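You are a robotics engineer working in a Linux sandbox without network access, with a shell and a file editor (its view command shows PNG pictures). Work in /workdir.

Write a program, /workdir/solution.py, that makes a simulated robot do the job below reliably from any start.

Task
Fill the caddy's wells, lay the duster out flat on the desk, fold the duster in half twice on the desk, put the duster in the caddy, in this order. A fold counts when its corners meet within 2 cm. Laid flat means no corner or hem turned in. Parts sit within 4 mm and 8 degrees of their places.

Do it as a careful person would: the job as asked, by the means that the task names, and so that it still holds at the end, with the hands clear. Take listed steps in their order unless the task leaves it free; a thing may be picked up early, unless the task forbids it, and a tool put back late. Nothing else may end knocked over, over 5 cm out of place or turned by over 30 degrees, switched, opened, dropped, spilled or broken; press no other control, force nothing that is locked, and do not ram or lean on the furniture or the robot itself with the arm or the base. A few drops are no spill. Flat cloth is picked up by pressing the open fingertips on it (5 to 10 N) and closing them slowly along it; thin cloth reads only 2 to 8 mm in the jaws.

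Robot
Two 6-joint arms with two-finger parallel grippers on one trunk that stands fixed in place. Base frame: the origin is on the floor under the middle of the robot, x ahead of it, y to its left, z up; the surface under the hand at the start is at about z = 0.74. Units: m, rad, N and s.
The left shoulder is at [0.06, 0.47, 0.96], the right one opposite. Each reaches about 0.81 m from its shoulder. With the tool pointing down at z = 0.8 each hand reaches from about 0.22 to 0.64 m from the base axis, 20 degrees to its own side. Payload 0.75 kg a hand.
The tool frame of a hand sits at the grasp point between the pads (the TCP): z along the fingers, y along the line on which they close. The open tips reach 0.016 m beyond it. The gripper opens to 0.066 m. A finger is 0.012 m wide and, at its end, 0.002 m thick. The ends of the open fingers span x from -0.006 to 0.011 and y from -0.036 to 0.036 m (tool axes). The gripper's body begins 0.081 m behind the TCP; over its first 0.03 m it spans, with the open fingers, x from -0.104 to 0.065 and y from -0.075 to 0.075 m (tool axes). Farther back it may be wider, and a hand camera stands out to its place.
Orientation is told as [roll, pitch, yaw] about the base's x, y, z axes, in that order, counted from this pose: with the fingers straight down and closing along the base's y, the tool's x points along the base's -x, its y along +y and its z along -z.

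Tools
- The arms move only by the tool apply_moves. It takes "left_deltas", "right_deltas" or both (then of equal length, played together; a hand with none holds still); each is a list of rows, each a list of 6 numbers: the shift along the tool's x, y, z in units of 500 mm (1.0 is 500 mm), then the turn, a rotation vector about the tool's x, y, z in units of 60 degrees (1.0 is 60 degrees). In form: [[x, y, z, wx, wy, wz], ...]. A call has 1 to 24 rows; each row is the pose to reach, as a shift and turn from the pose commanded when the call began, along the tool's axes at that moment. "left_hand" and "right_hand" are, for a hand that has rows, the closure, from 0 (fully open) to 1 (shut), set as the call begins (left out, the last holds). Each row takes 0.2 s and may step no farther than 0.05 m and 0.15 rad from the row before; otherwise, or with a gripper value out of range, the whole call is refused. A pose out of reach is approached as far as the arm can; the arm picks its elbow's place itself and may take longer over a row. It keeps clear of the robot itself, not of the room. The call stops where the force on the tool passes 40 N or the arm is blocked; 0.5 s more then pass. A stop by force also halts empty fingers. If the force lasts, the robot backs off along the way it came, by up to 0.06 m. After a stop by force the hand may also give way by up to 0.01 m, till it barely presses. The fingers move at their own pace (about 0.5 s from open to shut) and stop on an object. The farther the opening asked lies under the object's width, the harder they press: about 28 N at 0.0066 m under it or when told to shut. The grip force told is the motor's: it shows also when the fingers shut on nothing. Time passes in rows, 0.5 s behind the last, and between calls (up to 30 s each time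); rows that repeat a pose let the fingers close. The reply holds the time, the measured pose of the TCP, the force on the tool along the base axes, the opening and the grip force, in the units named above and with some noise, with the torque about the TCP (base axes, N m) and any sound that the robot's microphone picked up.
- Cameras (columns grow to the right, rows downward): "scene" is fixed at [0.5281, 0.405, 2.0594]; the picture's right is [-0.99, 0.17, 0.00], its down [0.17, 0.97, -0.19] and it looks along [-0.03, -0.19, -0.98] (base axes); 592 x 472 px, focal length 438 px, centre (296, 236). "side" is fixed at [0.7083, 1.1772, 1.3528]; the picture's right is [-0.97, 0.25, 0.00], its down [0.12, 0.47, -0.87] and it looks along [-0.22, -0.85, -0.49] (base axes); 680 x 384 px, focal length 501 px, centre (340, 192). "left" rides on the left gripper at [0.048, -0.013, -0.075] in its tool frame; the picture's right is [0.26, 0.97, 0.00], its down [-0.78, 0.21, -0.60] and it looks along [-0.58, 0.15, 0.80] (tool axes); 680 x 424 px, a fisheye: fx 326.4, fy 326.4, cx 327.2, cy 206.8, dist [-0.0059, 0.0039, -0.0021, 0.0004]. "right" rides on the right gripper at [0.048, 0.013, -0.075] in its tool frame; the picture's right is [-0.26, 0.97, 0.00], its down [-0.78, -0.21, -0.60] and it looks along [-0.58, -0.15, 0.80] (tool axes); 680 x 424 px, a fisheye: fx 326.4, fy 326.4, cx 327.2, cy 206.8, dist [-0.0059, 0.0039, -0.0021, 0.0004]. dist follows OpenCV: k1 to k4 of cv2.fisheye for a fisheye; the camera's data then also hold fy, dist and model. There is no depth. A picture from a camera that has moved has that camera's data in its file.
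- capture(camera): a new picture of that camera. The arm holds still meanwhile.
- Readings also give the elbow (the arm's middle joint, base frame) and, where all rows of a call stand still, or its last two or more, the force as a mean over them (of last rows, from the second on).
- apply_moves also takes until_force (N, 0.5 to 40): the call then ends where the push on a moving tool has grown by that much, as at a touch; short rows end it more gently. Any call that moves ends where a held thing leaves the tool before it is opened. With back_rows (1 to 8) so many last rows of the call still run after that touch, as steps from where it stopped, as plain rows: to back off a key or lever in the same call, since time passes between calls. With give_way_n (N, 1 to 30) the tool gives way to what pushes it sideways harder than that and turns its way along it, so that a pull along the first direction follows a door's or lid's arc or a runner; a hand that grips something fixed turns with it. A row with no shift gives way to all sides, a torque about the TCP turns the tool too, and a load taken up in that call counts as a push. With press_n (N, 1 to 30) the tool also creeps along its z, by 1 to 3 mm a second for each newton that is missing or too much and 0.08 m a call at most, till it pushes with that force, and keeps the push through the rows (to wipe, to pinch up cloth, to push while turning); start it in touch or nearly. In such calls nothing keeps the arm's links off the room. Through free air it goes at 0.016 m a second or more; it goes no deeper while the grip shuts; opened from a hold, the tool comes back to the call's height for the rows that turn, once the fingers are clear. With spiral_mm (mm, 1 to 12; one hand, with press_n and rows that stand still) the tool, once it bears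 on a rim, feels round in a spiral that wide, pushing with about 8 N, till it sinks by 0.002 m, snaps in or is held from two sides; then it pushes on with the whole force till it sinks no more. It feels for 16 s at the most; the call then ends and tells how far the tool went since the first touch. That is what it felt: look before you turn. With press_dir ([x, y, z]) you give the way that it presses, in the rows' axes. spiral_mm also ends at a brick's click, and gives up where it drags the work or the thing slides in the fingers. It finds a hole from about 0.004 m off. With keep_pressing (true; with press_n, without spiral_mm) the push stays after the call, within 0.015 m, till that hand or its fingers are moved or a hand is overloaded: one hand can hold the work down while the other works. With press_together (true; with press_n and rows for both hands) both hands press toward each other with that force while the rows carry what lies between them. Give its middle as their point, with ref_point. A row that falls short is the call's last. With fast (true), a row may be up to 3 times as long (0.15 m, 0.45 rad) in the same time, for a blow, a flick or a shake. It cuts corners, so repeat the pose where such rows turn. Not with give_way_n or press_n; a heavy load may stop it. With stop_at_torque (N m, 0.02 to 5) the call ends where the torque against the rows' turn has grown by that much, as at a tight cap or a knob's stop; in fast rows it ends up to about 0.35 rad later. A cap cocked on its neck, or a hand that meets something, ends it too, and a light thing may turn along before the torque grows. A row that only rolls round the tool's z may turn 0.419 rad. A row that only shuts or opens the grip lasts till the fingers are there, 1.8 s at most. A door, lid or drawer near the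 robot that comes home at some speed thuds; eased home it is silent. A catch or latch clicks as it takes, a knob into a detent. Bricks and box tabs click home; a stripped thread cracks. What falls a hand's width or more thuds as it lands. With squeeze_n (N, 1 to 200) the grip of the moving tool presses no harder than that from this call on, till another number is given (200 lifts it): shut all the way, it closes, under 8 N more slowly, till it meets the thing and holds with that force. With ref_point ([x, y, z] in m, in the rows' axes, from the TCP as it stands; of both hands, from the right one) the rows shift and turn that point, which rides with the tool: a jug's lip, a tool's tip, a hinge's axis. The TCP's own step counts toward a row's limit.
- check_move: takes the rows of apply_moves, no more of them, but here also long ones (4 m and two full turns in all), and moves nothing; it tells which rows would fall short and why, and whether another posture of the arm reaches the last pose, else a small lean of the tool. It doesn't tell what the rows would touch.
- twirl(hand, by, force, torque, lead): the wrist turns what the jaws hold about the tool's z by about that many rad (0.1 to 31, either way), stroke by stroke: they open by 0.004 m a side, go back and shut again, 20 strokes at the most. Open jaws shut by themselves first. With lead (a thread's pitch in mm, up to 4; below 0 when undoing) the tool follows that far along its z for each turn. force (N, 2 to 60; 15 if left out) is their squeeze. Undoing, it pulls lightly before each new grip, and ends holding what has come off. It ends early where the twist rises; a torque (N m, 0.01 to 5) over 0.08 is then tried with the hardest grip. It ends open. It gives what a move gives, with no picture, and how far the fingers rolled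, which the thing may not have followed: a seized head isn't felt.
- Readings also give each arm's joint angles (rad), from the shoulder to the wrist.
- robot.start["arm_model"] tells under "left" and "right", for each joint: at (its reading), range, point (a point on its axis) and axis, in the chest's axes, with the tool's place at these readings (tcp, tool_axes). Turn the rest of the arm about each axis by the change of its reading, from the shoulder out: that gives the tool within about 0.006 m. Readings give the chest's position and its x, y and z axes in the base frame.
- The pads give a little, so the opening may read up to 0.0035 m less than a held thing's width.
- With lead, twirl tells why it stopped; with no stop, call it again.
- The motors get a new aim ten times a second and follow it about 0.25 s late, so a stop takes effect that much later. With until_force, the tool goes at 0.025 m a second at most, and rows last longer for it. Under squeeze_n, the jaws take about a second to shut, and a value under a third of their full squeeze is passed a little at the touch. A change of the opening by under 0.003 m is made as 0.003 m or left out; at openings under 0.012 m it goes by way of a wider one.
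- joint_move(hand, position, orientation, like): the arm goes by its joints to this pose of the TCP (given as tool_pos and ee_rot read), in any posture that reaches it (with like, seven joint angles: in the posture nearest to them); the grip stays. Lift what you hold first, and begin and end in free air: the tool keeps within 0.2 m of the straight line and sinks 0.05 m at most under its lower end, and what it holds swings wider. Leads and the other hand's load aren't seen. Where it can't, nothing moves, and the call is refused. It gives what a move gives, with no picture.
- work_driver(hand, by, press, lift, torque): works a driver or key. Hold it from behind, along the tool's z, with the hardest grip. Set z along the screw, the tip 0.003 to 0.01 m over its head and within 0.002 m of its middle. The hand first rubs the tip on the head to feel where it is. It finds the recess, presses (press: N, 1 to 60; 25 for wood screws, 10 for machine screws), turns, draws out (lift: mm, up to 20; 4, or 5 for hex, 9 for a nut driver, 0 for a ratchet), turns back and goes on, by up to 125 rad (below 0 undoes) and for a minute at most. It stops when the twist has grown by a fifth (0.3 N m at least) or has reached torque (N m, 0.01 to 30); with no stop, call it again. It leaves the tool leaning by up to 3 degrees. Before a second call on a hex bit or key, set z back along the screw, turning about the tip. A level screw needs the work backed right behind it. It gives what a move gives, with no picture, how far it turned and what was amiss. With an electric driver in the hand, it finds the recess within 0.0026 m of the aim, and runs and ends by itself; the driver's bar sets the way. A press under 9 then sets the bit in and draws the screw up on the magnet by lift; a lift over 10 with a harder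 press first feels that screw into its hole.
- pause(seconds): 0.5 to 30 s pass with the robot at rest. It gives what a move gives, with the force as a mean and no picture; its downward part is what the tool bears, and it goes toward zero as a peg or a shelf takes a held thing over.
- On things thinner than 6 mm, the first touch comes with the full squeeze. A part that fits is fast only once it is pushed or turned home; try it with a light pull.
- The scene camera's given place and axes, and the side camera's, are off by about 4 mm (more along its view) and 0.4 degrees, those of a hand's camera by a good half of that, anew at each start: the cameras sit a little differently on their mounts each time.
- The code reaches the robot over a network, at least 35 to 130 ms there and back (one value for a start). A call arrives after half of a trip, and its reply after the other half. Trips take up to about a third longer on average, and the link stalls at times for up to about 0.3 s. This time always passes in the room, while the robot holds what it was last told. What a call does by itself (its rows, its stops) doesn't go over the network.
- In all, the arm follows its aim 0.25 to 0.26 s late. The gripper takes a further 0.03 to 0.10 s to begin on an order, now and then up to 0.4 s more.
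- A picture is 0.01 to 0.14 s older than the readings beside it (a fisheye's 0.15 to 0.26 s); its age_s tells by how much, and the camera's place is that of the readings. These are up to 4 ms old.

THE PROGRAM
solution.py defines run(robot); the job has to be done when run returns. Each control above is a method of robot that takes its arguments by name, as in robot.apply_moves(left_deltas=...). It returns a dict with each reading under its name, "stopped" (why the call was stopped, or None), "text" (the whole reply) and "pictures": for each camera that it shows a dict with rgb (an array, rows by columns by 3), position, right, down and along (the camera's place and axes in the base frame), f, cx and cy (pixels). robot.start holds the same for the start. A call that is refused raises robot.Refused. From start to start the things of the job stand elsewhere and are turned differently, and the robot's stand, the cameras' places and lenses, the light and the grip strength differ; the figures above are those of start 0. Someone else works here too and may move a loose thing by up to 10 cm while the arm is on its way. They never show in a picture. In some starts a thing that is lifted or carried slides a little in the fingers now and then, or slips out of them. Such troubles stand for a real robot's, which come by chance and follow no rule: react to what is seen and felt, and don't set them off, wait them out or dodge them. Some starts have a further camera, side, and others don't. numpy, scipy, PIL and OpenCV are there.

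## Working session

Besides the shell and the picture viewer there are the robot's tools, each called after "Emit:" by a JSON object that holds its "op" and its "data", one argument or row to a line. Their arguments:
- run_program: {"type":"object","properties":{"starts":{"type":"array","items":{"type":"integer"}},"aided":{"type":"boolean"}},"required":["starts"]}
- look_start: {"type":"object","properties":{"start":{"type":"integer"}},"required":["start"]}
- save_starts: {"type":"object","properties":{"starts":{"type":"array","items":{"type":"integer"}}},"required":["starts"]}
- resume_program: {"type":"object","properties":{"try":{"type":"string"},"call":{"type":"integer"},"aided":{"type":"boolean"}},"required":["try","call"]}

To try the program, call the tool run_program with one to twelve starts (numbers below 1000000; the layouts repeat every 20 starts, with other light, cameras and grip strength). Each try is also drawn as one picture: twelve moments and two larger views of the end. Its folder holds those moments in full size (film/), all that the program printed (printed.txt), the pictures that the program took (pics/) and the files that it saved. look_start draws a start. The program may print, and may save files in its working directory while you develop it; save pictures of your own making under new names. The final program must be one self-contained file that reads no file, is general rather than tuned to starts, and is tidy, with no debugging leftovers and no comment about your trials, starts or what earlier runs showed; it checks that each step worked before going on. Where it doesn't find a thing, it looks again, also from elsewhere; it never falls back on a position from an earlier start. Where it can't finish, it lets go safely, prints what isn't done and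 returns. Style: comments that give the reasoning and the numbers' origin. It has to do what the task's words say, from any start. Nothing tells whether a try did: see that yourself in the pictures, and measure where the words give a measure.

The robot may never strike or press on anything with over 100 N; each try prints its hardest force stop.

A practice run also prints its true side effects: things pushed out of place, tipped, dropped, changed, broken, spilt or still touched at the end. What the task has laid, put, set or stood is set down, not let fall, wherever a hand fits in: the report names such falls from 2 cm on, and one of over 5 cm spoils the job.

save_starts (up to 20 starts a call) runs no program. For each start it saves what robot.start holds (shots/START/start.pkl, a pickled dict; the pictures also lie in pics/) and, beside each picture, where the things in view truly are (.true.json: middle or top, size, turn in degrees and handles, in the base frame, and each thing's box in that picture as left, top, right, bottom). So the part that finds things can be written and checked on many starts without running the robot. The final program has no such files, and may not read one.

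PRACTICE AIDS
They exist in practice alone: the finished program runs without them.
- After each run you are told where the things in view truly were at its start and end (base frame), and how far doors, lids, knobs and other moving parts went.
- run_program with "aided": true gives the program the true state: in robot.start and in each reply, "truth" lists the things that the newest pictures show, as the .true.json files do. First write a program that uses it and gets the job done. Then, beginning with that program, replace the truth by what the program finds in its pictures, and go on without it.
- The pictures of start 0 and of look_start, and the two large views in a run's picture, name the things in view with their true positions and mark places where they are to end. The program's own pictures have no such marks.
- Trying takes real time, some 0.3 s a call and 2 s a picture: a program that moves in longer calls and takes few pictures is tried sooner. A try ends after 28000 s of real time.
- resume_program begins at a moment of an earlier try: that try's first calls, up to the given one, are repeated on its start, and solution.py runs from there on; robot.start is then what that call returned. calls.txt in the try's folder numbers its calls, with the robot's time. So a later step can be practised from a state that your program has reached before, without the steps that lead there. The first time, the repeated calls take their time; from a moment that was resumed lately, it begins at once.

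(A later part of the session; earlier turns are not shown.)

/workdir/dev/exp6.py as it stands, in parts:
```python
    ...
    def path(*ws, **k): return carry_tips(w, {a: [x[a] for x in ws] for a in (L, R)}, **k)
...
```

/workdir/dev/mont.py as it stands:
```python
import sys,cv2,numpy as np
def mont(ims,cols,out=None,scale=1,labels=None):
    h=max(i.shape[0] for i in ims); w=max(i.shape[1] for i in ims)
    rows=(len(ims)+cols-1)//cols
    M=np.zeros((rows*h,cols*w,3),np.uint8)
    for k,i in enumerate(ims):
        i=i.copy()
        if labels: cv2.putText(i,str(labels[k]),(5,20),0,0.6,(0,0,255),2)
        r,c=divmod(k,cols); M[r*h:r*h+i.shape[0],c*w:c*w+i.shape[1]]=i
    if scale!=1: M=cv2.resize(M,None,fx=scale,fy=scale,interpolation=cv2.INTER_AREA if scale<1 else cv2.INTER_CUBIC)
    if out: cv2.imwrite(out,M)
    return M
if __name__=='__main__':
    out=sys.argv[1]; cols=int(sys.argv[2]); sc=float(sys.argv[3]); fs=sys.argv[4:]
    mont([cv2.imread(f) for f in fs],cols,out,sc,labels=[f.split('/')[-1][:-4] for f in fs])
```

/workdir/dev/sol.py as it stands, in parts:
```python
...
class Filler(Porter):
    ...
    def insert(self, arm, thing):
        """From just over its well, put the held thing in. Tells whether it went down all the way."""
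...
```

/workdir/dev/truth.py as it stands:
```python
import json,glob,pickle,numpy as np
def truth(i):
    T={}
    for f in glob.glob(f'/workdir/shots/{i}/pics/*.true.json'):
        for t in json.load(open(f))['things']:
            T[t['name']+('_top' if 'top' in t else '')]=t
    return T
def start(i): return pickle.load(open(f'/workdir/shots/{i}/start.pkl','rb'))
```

```bash
cd /workdir && cat dev/logger.py dev/trace.py dev/exp14.py dev/exp9.py dev/mkres.py dev/build.py; ls; ls dev; ls runs 2>/dev/null | tail -5
```

```text
import pickle, time, traceback
np.set_printoptions(precision=3, suppress=True, linewidth=200)
class Logged:
    def __init__(s, r):
        s.r = r; s.start = dict(r.start)
        if 'left_tool_pos' not in s.start: s.start = dict(r.pause(seconds=0.5))
        if 'left' not in s.start.get('pictures', {}):
            caps = [r.capture(camera=c) for c in ('left', 'right', 'scene')]
            s.start['pictures'] = {k: v for c in caps for k, v in c['pictures'].items()}; s.start['pictures']['side'] = None
            s.start['truth'] = [t for c in caps for t in c.get('truth', [])]
        r = type('R', (), dict(start=s.start, Refused=r.Refused)); s.Refused = r.Refused; s.log = [('start', None, r.start)]; s.T = {}; s.t = 0
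        s.see(r.start); s.start_truth = dict(s.T)
    def see(s, o):
        s.t = o.get('t', s.t)
        for t in o.get('truth', []): s.T[t['name'] + ('_top' if 'top' in t else '')] = t
    def __getattr__(s, n):
        def f(**k):
            try: o = getattr(s.r, n)(**k)
            except s.r.Refused as e:
                s.log.append((n, k, {'refused': str(e)})); print('  [call %d refused: %s]' % (len(s.log) - 1, e)); raise
            s.log.append((n, k, o)); s.see(o)
            if o.get('stopped') and 'held thing' not in o['stopped']: print('  [call %d stopped: %s]' % (len(s.log) - 1, o['stopped'][8:70]))
            return o
        return f
def logged(fn):
    def run(robot):
        global LOG
        LOG = Logged(robot); t0 = time.time()
        try: fn(LOG)
        except Exception: print(''.join(traceback.format_exc().splitlines(True)[-1:]), [(f.name, f.lineno) for f in traceback.extract_tb(__import__('sys').exc_info()[2])][1:])
        finally:
            pickle.dump(LOG.log, open('log.pkl', 'wb')); pass
    return run
def say(*a): print('%3d %5.0fs' % (len(LOG.log) - 1, LOG.t), *a)
import hashlib
def variant_of(table, salt=0):
    return table[int(hashlib.md5(np.asarray(LOG.start['pictures']['scene']['rgb']).tobytes() + bytes([salt])).hexdigest(), 16) % len(table)]
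def mm(*vs): return ' '.join('(%s)' % ','.join('%d' % round(x * 1000) for x in v) for v in vs)
def K(): return np.array(LOG.T['duster']['own_corners'])
class Tr:
    notes = []; cams = ()
    def note(self, *a): self.notes.append(' '.join(map(str, a)))
    def tell(self, *a): say(*a, *self.notes); self.notes.clear()
    def pressed(self, ps):
        if any(abs(p.arm.force[2] - 11) > 3 for p in ps): self.note('fz', [round(p.arm.force[2]) for p in ps])
    def take(self, *ps):
        ok = super().take(*ps)
        self.note('%s' % ('' if ok else 'MISS'), *['%.1f' % (p.arm.width * 1000) for p in ps]); return ok
    def give_up(self, arms): self.note('GIVEUP', [round(a.width * 1000, 1) for a in arms]); super().give_up(arms)
    def pull_corner(self, h): self.note('[drag' if h < .1 else '[TOSS'); super().pull_corner(h)
    def laying(self, o, t): self.note('IO'[int(o)] + 't' * int(t))
    def slide(self, goal, n): self.note('[slide', mm(goal - self.cloth.middle)); return super().slide(goal, n)
    def lift_and_lay(self, *a): self.note('[far' if a[2] else '[near'); super().lift_and_lay(*a)
    def lies_flat(self): self.note('%.2f]' % LOG.T['duster']['lies_open']); return super().lies_flat()
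    def saw(self, guess, shift): self.note('sh', None if shift is None else mm(shift - guess))
    def laid(self):
        for c in self.cams:
            if c in LOG.start['pictures']: LOG.capture(camera=c)
    def sides(self):
        c = self.rectangle_seen(); return None if c is None else mm(norm(c - np.roll(c, -1, 0)))
class Ridge(Pinch):
    def __init__(self, arm, point, across, opening, yaw, lean, marks):
        self.arm, self.edge, self.inward, self.yaw, self.lean = arm, point, across, yaw, lean
        self.opening, self.depth, self.roll, self.marks, self.shift = opening, opening / 2, 0.0, marks, np.zeros(2)
class F(Tr, Folder):
    def ridge(self, arm, point, across, ahead, opening, marks):
        yaw = heading(left_of(across) * np.sign(left_of(across) @ ahead))
        for lean in np.arange(0, .7, .05):
            p = Ridge(arm, point, across, opening, yaw, lean, marks)
            if p.in_reach(): return p
    def pressed(self, ps):
        super().pressed(ps); LOG.capture(camera='scene'); self.k0 = K()
        self.note('off', *[mm([(key_of(p.arm.pose)[:2] - self.k0[:, :2].mean(0)) @ p.inward, p.shift @ p.inward]) for p in ps])
    def drape(self, ps, way, end, roll):
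        if not self.take(*ps): return False
        LOG.capture(camera='scene'); self.note('drawn', mm((K() - self.k0)[self.I, :2] @ ps[0].inward))
        arms = [p.arm for p in ps]; starts = {a: key_of(a.pose) for a in arms}; mid = np.mean([s[:2] for s in starts.values()], 0)
        def keys(*marks):
            return {a: [[*(end - way * to_go + left_of(way) * (left_of(way) @ (s[:2] - mid))), h, s[3], *(left_of(way) * r * roll)] for to_go, h, r in marks] for a, s in starts.items()}
        up = keys((.2, .17, 0))
        for a in arms: up[a] = [starts[a][:4] + [0, 0, .03, 0], starts[a][:4] + [0, 0, .17, 0]] + up[a]
        if self.lead(up, .025, rest=3):
            self.laid(); self.note('hang', mm(K()[self.I, 2] - DESK_Z), mm((K()[self.I, :2] - np.mean([key_of(a.pose)[:2] for a in arms], 0)) @ way))
            if self.lead(keys((.12, .125, .3), (.04, .05, 1), (0, .014, 1)), .02):
                self.laid(); self.note('held', mm(K()[self.I, :2] @ way - (K()[self.I, :2] @ way).min()))
                self.body.grip({a: min(a.width + .02, .066) for a in arms})
                k = {a: [np.r_[key_of(a.pose)] + [*(way * d), h, 0, 0, 0] for d, h in ((.04 * np.sin(roll) + .01, .03), (.06 * np.sin(roll) + .01, .08))] for a in arms}
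                self.body.follow(self.cloth_ways(k, {a: a.pose for a in arms}, .02))
                return True
        self.give_up(arms); return False
def spread(w):
    for _ in range(12):
        w.see_duster()
        if w.lies_flat():
            c = w.rectangle_seen(); goal = np.array([w.near_x + DUSTER_SIDE / 2, FLAT_Y])
            if abs(heading(c[1] - c[0])) < .2:
                if norm(goal - w.cloth.middle) < .04 or not w.slide(goal, 1): return
                continue
        w.spread_more()
    raise Trouble('not flat')
def run(robot):
    w = F(robot); w.calibrate()
    try:
        spread(w); w.tell('flat'); w.cams = ('side', 'scene')
        o1, roll = variant_of([.032, .046], 1), variant_of([0, .55], 2); o2 = variant_of([.045, .06], 3)
        k = K(); c = w.rectangle_seen(); I = w.I = [norm(k[:, :2] - x).argmin() for x in c]
        nr, fr, fl, nl = c; across = unit(fr + fl - nr - nl); ps = []
        for arm, a, b in ((w.right, nr, fr), (w.left, nl, fl)):
            inn = -left_of(across) * arm.side
            ps.append(w.ridge(arm, (a + b) / 2 + .028 * inn, across, inn, o1, [a + .085 * inn, b + .085 * inn]))
        ok = w.drape(ps, -across, np.array([.36, FLAT_Y]), roll)
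        w.see_duster(2); k = K()[I]; w.tell('fold1', o1, roll, ok, mm(k[0] - k[1], k[3] - k[2]), w.sides())
        if not ok: return
        nr, fr, fl, nl = w.rectangle_seen(); across = unit(nl + fl - nr - fr); at = variant_of([.35, .5], 4)
        p = w.ridge(w.left, (nr + nl) / 2 * (1 - at) + (fr + fl) / 2 * at, across, fr - nr, o2, [.3 * nr + .7 * fr, .3 * nl + .7 * fl])
        ok = w.drape([p], across, np.array([p.edge[0] - .01, FLAT_Y + .01]), roll)
        w.see_duster(4); k = K()[I]; w.tell('fold2', o2, at, ok, mm(*(k - k.mean(0))), w.sides())
        if not ok: return
        w.body.grip({w.left: FULL_OPENING}); w.look(w.left, np.r_[w.rectangle_seen()[1], DESK_Z], 0.04, 0.17, 0.6, 2); w.see_duster(4)
        w.stow_at = variant_of([.35, .5], 40); w.pressed = lambda ps: None
        ok = w.stow(w.plan_stow())
        w.overview(); k = K()[I]; w.tell('stow', w.stow_at, ok, mm(*(k - k.mean(0))), 'top', LOG.T['duster']['top_z'])
    finally:
        if w.notes: w.tell('END')
def mm(*vs): return ' '.join('(%s)' % ','.join('%d' % round(x * 1000) for x in v) for v in vs)
def cad(): t = LOG.T['caddy']; return np.array([*t['centre'][:2], np.radians(t['yaw'])])
class F(Filler):
    notes = []; n = 0
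    def trace(self, thing, where, what, shot):
        if np.ndim(what): self.notes.append('%.1f' % (norm(what[:, :2]).max() * 1000))
        else: self.notes.append('s%.1f/%.0f' % (what, (where[2, 3] - .745) * 1000))
    def move_thing(self, thing, plan, to_well):
        F.n += 1
        if F.n > 9: raise Trouble('too many')
        self.notes.clear(); super().move_thing(thing, plan, to_well); t = LOG.T[thing.name]
        say(thing.name[:5], 'well' if to_well else 'desk', plan[0].name[0], '%d' % np.degrees(np.arccos(-plan[1][2, 2])), *self.notes, '' if thing.in_well else 'NOT ' + mm(carry(inverse(on_desk(cad())), t['centre']) - [*WELLS[thing.name][0], .005 + thing.size[2] / 2]) + ' tilt %d' % t['tilt'])
    def stroke(self, goal):
        a = self.survey.caddy; super().stroke(goal); b = self.survey.caddy
        say('stroke', ((goal - a) * [1000, 1000, 57.3]).round(), 'left', (np.r_[(goal - b)[:2], wrap(goal[2] - b[2])] * [1000, 1000, 57.3]).round())
def run(robot):
    w = F(robot); w.calibrate(); home = w.survey.caddy
    w.fill_wells()
    now = w.survey.caddy; home[2] = now[2] + wrap(home[2] - now[2]); w.slide_caddy(home)
# python3 dev/mkres.py RUN exp... : a build that begins with the calibration of that run
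import sys,os,subprocess,pickle; sys.path.insert(0,'/workdir/dev')
run=sys.argv[1]; f=f'/workdir/dev/state_{run}.py'
subprocess.run(['python3','/workdir/dev/build.py'])
if not os.path.exists(f):
    from replay import *
    w=next(shots(run))[3]; s=w.survey
    open(f,'w').write('def resumed(w):\n    s = w.survey; s.state = np.array(%r); s.doubt = np.array(%r)\n    s.mounts = {w.left: np.array(%r), w.right: np.array(%r)}\n    for a in w.body.arms: a.offsets = s.state[s.PARTS[a.name]][:6].copy()\n    return w\n'%(s.state.tolist(),s.doubt.tolist(),s.mounts[w.left].tolist(),s.mounts[w.right].tolist()))
subprocess.run(['python3','/workdir/dev/build.py','dev/trace.py',f]+sys.argv[2:],cwd='/workdir')
import sys,glob
src=''.join(open(f).read() for f in sorted(glob.glob('/workdir/src/*.py')))
open('/workdir/dev/sol.py','w').write(src.rstrip()+'\n')
if len(sys.argv)>1:
    src+='\n'+open('/workdir/dev/logger.py').read()+''.join('\n'+open(f).read() for f in sys.argv[1:])+'\nrun=logged(run)\n'
open('/workdir/solution.py','w').write(src.rstrip()+'\n')
compile(src,'solution.py','exec')
a.png
dev
pics
runs
shots
solution.py
src
start0
V1.pkl
a.png
b.png
build.py
cloth_lib.py
crop.py
crop2.py
e.py
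ed.py
exp1.py
exp10.py
exp11.py
exp12.py
exp13.py
exp14.py
exp2.py
exp3.py
exp4.py
exp5.py
exp6.py
exp7.py
exp8.py
exp9.py
fake.py
fit0.py
fit1.py
fit2.py
flat.pkl
item_crops.py
kin0.py
last.py
layouts.py
lib15.py
logger.py
mkres.py
mont.py
old_75.txt
plot_lay.py
probe_lib.py
replay.py
showlog.py
sol.py
src_019
state_020_start197.py
t_colours.py
t_drag.py
t_dry.py
t_dry2.py
t_dry3.py
t_fit.py
t_flat.py
t_fold.py
t_fold2.py
t_heaps.py
t_ins.py
t_ins2.py
t_ins3.py
t_ins4.py
t_outline.py
t_peek.py
t_pinch.py
t_plan.py
t_pleat.py
t_press.py
t_profile.py
t_scene.py
t_seq.py
t_shift.py
t_spot.py
t_spot2.py
t_top.py
t_why.py
t_yel.py
trace.py
truth.py
vis0.py
zoom.py
023_start197
024_start197
025_start197
026_start197
027_start197
```

```bash
cd /workdir; python3 - <<'E'
import json,glob
f=sorted(glob.glob('shots/0/pics/*scene*.true.json'))[0]
print(json.dumps(json.load(open(f)),indent=None)[:3000])
E
cat dev/ed.py dev/last.py dev/fake.py dev/t_plan.py dev/replay.py
```

```text
{"time_s": 0.0, "things": [{"name": "caddy", "centre": [0.658, -0.248, 0.76], "size": [0.25, 0.276, 0.04], "yaw": 158.0, "tilt": 0, "foot_top_z": [0.74, 0.78], "box": [176, 73, 274, 172]}, {"name": "polish bottle", "centre": [0.415, -0.307, 0.797], "size": [0.038, 0.038, 0.114], "yaw": 150.0, "tilt": 0, "foot_top_z": [0.74, 0.854], "box": [292, 74, 304, 102]}, {"name": "pot brush", "centre": [0.317, -0.331, 0.776], "size": [0.05, 0.05, 0.073], "yaw": -156.0, "tilt": 0, "foot_top_z": [0.74, 0.813], "box": [319, 69, 334, 92]}, {"name": "pumice block", "centre": [0.409, -0.189, 0.775], "size": [0.026, 0.046, 0.07], "yaw": -67.0, "tilt": 0, "foot_top_z": [0.74, 0.81], "box": [298, 113, 315, 136]}, {"name": "dry sponge", "centre": [0.377, -0.412, 0.782], "size": [0.03, 0.055, 0.085], "yaw": -104.0, "tilt":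 0, "foot_top_z": [0.74, 0.825], "box": [295, 46, 313, 70]}, {"name": "duster", "centre": [0.425, 0.207, 0.762], "corners": [[0.304, 0.208, 0.747], [0.496, 0.093, 0.743], [0.549, 0.235, 0.761], [0.342, 0.258, 0.768]], "top_z": 0.799, "own_corners": [[0.549, 0.235, 0.761], [0.466, 0.282, 0.743], [0.351, 0.147, 0.744], [0.496, 0.093, 0.743]], "lies_open": 0.28, "box": [284, 217, 366, 281]}, {"name": "desk", "top": [0.599, 0.09, 0.74], "size": [1.18, 0.68], "yaw": 90.0}, {"name": "caddy", "top": [0.671, -0.217, 0.745], "size": [0.238, 0.196], "yaw": 158.0}]}
def sub(f,a,b):
    s=open(f).read(); assert a in s,(f,a); open(f,'w').write(s.replace(a,b))
def cut(f,a,b,new):
    s=open(f).read(); i=s.index(a); j=s.index(b,i) if b else len(s); open(f,'w').write(s[:i]+new+s[j:])
# python3 dev/last.py run n : the last n side and scene pictures, cropped round the cloth
import glob,cv2,sys,json,numpy as np
sys.path.insert(0,'/workdir/dev')
from mont import mont
ims=[];lab=[];n=int(sys.argv[1])
for r in sys.argv[2:]:
  r=sorted(glob.glob(f'/workdir/runs/{r}*'))[-1]
  for cam in ('side','scene'):
    fs=sorted(glob.glob(f'{r}/pics/*{cam}.png'))
    if cam=='scene': fs=[f for k,f in enumerate(fs) if os.path.exists(f'{r}/pics/%03d_side.png'%(int(f.split("/")[-1][:3])-1))] or fs if (os:=__import__('os')) else 0
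    for f in fs[-n:]:
        im=cv2.imread(f); h=cv2.cvtColor(im,cv2.COLOR_BGR2HSV); m=((h[...,0]>18)&(h[...,0]<32)&(h[...,1]>170)&(h[...,2]>50)).astype(np.uint8)
        k,l,st,c=cv2.connectedComponentsWithStats(m); j=1+st[1:,4].argmax() if k>1 else 0; cx,cy=c[j]; R=85 if cam=='side' else 65
        M=np.array([[150/R,0,150-cx*150/R],[0,150/R,130-cy*150/R]]); im=cv2.warpAffine(im,M,(300,260),flags=cv2.INTER_CUBIC)
        ims.append(cv2.convertScaleAbs(im,alpha=min(2,190/np.percentile(im,90)))); lab.append(f.split('/')[-3][:3]+' '+f.split('/')[-1][:3])
mont(ims,min(2*n,6),'/workdir/a.png',1,lab)
# a kinematic stand-in robot, to catch exceptions and unreachable poses without the simulator
from replay import *
from scipy.spatial.transform import Rotation
def patch(w):
    b=w.body
    def play(commands,openings=None,**k):
        for a,rows in commands.items():
            a.aim_joints=rows[-1]; a.aim=a.forward(rows[-1]); a.joints=getattr(a,'goal_joints',rows[-1]); a.read=a.forward(a.joints); a.force=np.array([0,0,11.])
            if openings and a in openings: a.width=max(openings[a],.003)
    def swing(a,t): play({a:a.commands([t])})
    b.play=play; b.swing=swing; w.look_closely=lambda *a: np.zeros(2); w.give_up=lambda a: print('GIVEUP')
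from replay import *; import cv2,time; from truth import *
class R: pass
def world(i):
    r=R(); r.start=start(i); r.capture=lambda camera: r.start; r.Refused=Exception
    w=getattr(sol,'Job',sol.Filler)(r); T=truth(i); s=w.survey
    s.reset('caddy',[*T['caddy']['centre'][:2],np.radians(T['caddy']['yaw'])],[1,1,1]); s.reset('desk',[*T['desk_top']['top'][:2],0],[1,1,1])
    for t in w.things: t.pose=sol.on_desk([*T[t.name]['centre'][:2],np.radians(T[t.name]['yaw'])])
    w.cloth=sol.Outline(s.shoot()); return w,T
def slide(w,goal,out):
    s=w.survey; out.append('MOVE%s'%((goal-s.caddy)*[100,100,57.3]).round().astype(int).tolist())
    for k in range(5):
        now=s.caddy; move=goal-now
        if sol.norm(move)<1e-6: break
        places=np.linspace(now,goal,int(np.ceil(max(sol.norm(move[:2])/.03,abs(move[2])/.17)))+1); c=w.wall_grip(places)
        if c is None: out.append('NOGRIP'); return False
        out.append(c[1].name[0]+str(c[0])); s.reset('caddy',places[c[0]-1],[1,1,1])
    return True
def fill(w,out):
    s=w.survey; limit=.645; placed=False; home=s.caddy
    for _ in range(12):
        if all(t.in_well for t in w.things): break
        goal=None if placed else w.filling_place(limit)
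        if goal is not None:
            placed=True
            if np.any(goal!=s.caddy):
                if not slide(w,goal,out): return
                continue
        m=w.next_move()
        if not m: limit-=.025; placed=False; out.append('TIGHTEN'); continue
        t,p,well=m
        if well: out.append('%s:%s%d/%d'%(t.name[:3],p[0].name[0],np.degrees(np.arccos(-p[1][2,2])),p[2]*1000)); t.in_well=True
        else: out.append('STAGE %s:%s %s'%(t.name[:3],p[0].name[0],p[3][:2,3].round(2))); t.pose=p[3]
    goal=w.caddy_goal(lambda p: np.where(w.in_the_way(p),np.inf,0))
    if goal is None: out.append('NOPARK'); return
    if np.any(goal!=s.caddy): slide(w,goal,out)
    tray=sol.carry(sol.on_desk(s.caddy),[*sol.TRAY_MIDDLE,0])[:2]-w.right.shoulder[:2]
    out.append('tray %.2f wells at %d'%(sol.norm(tray),np.degrees(sol.wrap(s.caddy[2]+np.pi/2-sol.heading(tray)))))
    if np.any(home!=s.caddy): slide(w,home,out)
if __name__=='__main__':
  for i in range(20):
    w,T=world(i); out=[]; t0=time.time(); fill(w,out)
    print(i,*out,'%.0fs'%(time.time()-t0))
import sys,pickle; sys.path.insert(0,'/workdir/dev')
import numpy as np, sol
np.set_printoptions(precision=3, suppress=True, linewidth=200)
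class Replay:
    def __init__(s,run):
        s.log=pickle.load(open(f'/workdir/runs/{run}/log.pkl','rb')); s.start=s.log[0][2]; s.i=0; s.Refused=Exception
    def __getattr__(s,n):
        def f(**k):
            s.i+=1
            while s.log[s.i][0]!=n and n=='capture': s.i+=1
            if s.log[s.i][0]!=n: s.i-=1; return next(o for m,_,o in s.log[s.i::-1] if 'left_tool_pos' in o)
            return s.log[s.i][2]
        return f
def truths(o): return {t['name']+('_top' if 'top' in t else ''):t for t in o.get('truth',[])}
def shots(run,cams=('scene',),skip=10):
    """calibrate on the first pictures, then yield (call, shot, truth, worker)"""
    r=Replay(run); w=sol.Worker(r); s=w.survey; n=0; T={}; seen={}
    for i,(name,k,o) in enumerate(r.log):
        T=dict(T,**truths(o))
        if 'left_tool_pos' in o: w.body.note(o)
        if name!='capture' or k['camera']=='side': continue
        n+=1; arm={'left':w.left,'right':w.right}.get(k['camera'])
        if n>skip and k['camera'] not in cams: continue
        shot=sol.Shot(o['pictures'][k['camera']],arm); s.reset('play',0,[.0008]*3+[.004]*3); shot.pose=s.camera(shot,s.state)
        if n==1: s.find_desk(shot)
        elif n==2: s.find_caddy(shot)
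        elif n<=skip: seen[arm]=s.fit(shot,20 if seen.get(arm) else 45,n<10) or seen.get(arm)
        else: yield i,shot,T,w
```

```bash
cd /workdir && grep -h -E "fold1|fold2" runs/02[0-7]*/printed.txt | cut -c1-170 | head -60; python3 - <<'E'
import sys; sys.path.insert(0,'dev')
from truth import *
for i in range(20):
    T=truth(i); d=T['desk_top']['top']; c=T['caddy']
    print(i,'front %.2f right %.2f'%(d[0]-.35,d[1]-.6),'caddy',c['centre'][:2],c['yaw'],'cloth',T['duster']['centre'][:2])
E
```

```text
 91   123s fold1 0.032 0 True (-29,4,-7) (-65,11,2) (164,312,179,311) off (6,4) (-4,-1)  4.2 5.5 drawn (25,-16,-15,22) hang (42,25,3,39) (24,12,-3,26) held (58,29,0,66)
 98   132s fold2 0.045 0.35 False (-20,-155,-4) (9,-159,3) (39,151,-1) (-26,162,1) (162,309,177,309) MISS 45.2
132   181s fold1 0.046 0 True (-7,-1,-17) (-14,5,-4) None off (7,3) (2,0)  5.0 3.8 drawn (14,-15,-15,22) hang (34,44,29,27) (12,-44,-16,4) held (17,10,0,14)
 91   125s fold1 0.032 0.55 True (-3,4,-6) (-7,5,-3) (158,317,152,309) off (5,4) (1,1)  5.0 3.8 drawn (14,-12,-14,15) hang (24,27,26,26) (13,-20,-19,26) held (4,0,3,11)
112   152s fold2 0.06 0.35 True (1,-12,1) (8,-4,8) (1,22,-5) (-11,-5,-5) (163,171,147,155) off (0,2)  10.6 drawn (11,11,-10,-10) hang (18,30,20,12) (-3,-3,37,8) held (0,9
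182   258s fold1 0.032 0 True (14,15,-5) (-8,14,-9) (149,320,158,315) off (14,3) (5,-3)  5.7 5.0 drawn (22,-25,-12,13) hang (31,43,31,29) (20,9,-18,2) held (4,19,0,7)
202   283s fold2 0.06 0.5 True (15,-30,-3) (22,-22,10) (-28,53,-3) (-8,-3,-3) (153,172,149,155) off (-2,-3)  10.4 drawn (8,13,-16,-14) hang (28,53,43,17) (34,12,63,34) he
111   149s fold1 0.032 0 False (-290,12,2) (-310,9,-4) (293,312,316,312) off (8,4) (11,3) MISS 29.4 26.0
 95   119s fold1 0.032 0 True (-12,5,-15) (-30,10,-5) (160,315,156,304) off (10,4) (-7,-2)  3.9 3.6 drawn (17,-10,-23,31) hang (31,35,28,42) (18,-36,-19,11) held (16,5,0,
116   144s fold2 0.045 0.5 True (-35,-36,-6) (44,-32,19) (41,-9,-6) (-52,76,-6) None off (-3,0)  3.9 drawn (9,11,-14,-14) hang (3,27,28,6) (38,-2,27,133) held (0,6,28,114
 95   126s fold1 0.046 0.55 True (-43,-21,-5) (-2,-13,-9) (176,327,151,311) off (2,4) (7,2)  6.1 6.3 drawn (20,10,-15,20) hang (50,30,27,26) (-1,-43,-22,-7) held (45,0,11
115   152s fold2 0.06 0.35 True (-25,-16,-4) (15,-1,11) (11,16,-4) (-1,1,-4) None off (4,1)  8.7 drawn (12,7,-11,-10) hang (3,17,10,3) (-19,-14,25,10) held (0,8,26,12)
 92   120s fold1 0.032 0.55 True (-4,1,-7) (-3,1,-5) (158,313,152,313) off (6,4) (3,-1)  5.1 5.1 drawn (12,-13,-13,15) hang (23,26,26,23) (-8,-25,-19,12) held (5,1,0,3)
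113   146s fold2 0.06 0.5 True (-8,-13,2) (10,-1,8) (7,28,-5) (-10,-12,-4) (158,180,155,151) off (3,3)  9.9 drawn (17,17,-16,-13) hang (27,46,42,24) (-8,-22,27,-1) held (
150   201s fold1 0.046 0 True (-11,4,0) (-6,-8,-12) (153,313,157,306) off (9,2) (5,-5)  3.8 3.8 drawn (14,-18,-14,17) hang (30,30,32,26) (13,2,-11,25) held (24,12,0,5)
172   227s fold2 0.045 0.5 True (-18,-8,2) (1,-6,-1) (27,20,-3) (-10,-5,2) (167,169,155,153) off (2,3)  7.0 drawn (6,6,-13,-12) hang (6,20,22,7) (-6,-14,35,-2) held (0,4,
114   148s fold1 0.046 0.55 True (-8,0,-9) (-5,-3,-4) (157,313,151,308) off (11,4) (10,1)  6.0 3.8 drawn (22,-11,-13,23) hang (31,34,22,21) (-1,-24,9,15) held (8,0,1,8)
135   173s fold2 0.045 0.5 True (-14,-20,0) (-10,-15,8) (28,46,-5) (-2,-12,-2) (168,167,153,150) off (-2,-1)  8.8 drawn (5,7,-9,-8) hang (17,28,41,20) (-7,-24,9,7) held (
 95   126s fold1 0.046 0.55 True (-15,0,-9) (-18,5,-3) (158,313,158,310) off (3,3) (-1,-4)  6.0 4.6 drawn (20,-17,-20,30) hang (28,34,32,50) (16,-18,-18,5) held (19,4,0,1
115   151s fold2 0.045 0.35 True (-65,-43,-1) (31,-10,2) (56,14,-1) (-22,39,1) None off (-1,-1)  4.6 drawn (0,0,-6,-8) hang (3,7,10,6) (-32,-55,-16,62) held (0,28,52,78)
 96   136s fold1 0.032 0 True (-22,-10,-14) (-8,-9,-6) (159,321,154,311) off (0,2) (4,4)  5.7 5.5 drawn (18,-19,-5,15) hang (46,39,28,28) (13,-28,-10,5) held (26,5,0,8)
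116   162s fold2 0.045 0.5 True (-44,-59,-3) (49,-23,11) (34,-3,-3) (-40,85,-3) None off (3,1)  5.7 drawn (1,5,-16,-5) hang (3,31,29,3) (15,4,43,131) held (0,40,59,146)
 21   173s fold2 True (-8,-11,1) (-6,4,11) (22,15,-7) (-7,-7,-5) None  8.1 hang (61,80,74,60) (1,-15,5,7) held (-8,-12,1) (-6,5,12) (22,14,-7) (-7,-8,-4)
 22   170s fold2 True (5,-9,-13) (14,-8,-4) (-6,-2,12) (-15,20,6) (152,154,155,165)  4.9 held (6,-24,-18) (14,-22,-8) (-9,26,18) (-11,20,8)
 22   170s fold2 True (1,-10,-13) (9,-10,-4) (-2,-4,8) (-8,23,10) (153,160,152,160)  10.0 held (4,-26,-28) (12,-26,-18) (-5,28,32) (-9,24,15)
 25   174s fold2 True (-8,-4,-12) (1,-4,-5) (5,-7,4) (2,14,13) (159,165,158,142)  5.5 held (-2,-13,-31) (6,-13,-21) (0,9,30) (-4,17,22)
0 front 0.25 right -0.51 caddy [0.658, -0.248] 158.0 cloth [0.425, 0.207]
1 front 0.25 right -0.41 caddy [0.543, -0.214] -20.0 cloth [0.443, 0.437]
2 front 0.20 right -0.46 caddy [0.636, -0.173] -146.0 cloth [0.444, 0.367]
3 front 0.25 right -0.41 caddy [0.499, -0.297] -2.0 cloth [0.467, 0.413]
4 front 0.15 right -0.51 caddy [0.577, -0.357] 35.0 cloth [0.31, 0.287]
5 front 0.20 right -0.46 caddy [0.555, -0.154] -30.0 cloth [0.468, 0.329]
6 front 0.25 right -0.61 caddy [0.623, -0.329] -35.0 cloth [0.492, 0.225]
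7 front 0.25 right -0.51 caddy [0.7, -0.236] -171.0 cloth [0.419, 0.338]
8 front 0.25 right -0.51 caddy [0.628, -0.114] -116.0 cloth [0.442, 0.238]
9 front 0.30 right -0.56 caddy [0.653, -0.268] 165.0 cloth [0.479, 0.211]
10 front 0.25 right -0.51 caddy [0.685, -0.235] 29.0 cloth [0.414, 0.287]
11 front 0.20 right -0.66 caddy [0.577, -0.308] 28.0 cloth [0.437, 0.124]
12 front 0.25 right -0.51 caddy [0.704, -0.207] -154.0 cloth [0.408, 0.23]
13 front 0.20 right -0.56 caddy [0.642, -0.245] 12.0 cloth [0.394, 0.257]
14 front 0.25 right -0.46 caddy [0.583, -0.068] -129.0 cloth [0.455, 0.308]
15 front 0.25 right -0.51 caddy [0.571, -0.321] 1.0 cloth [0.452, 0.218]
16 front 0.20 right -0.36 caddy [0.606, -0.1] 2.0 cloth [0.433, 0.427]
17 front 0.20 right -0.56 caddy [0.672, -0.299] -30.0 cloth [0.38, 0.298]
18 front 0.25 right -0.31 caddy [0.591, 0.066] 112.0 cloth [0.468, 0.536]
19 front 0.25 right -0.41 caddy [0.616, -0.162] 74.0 cloth [0.403, 0.393]
```

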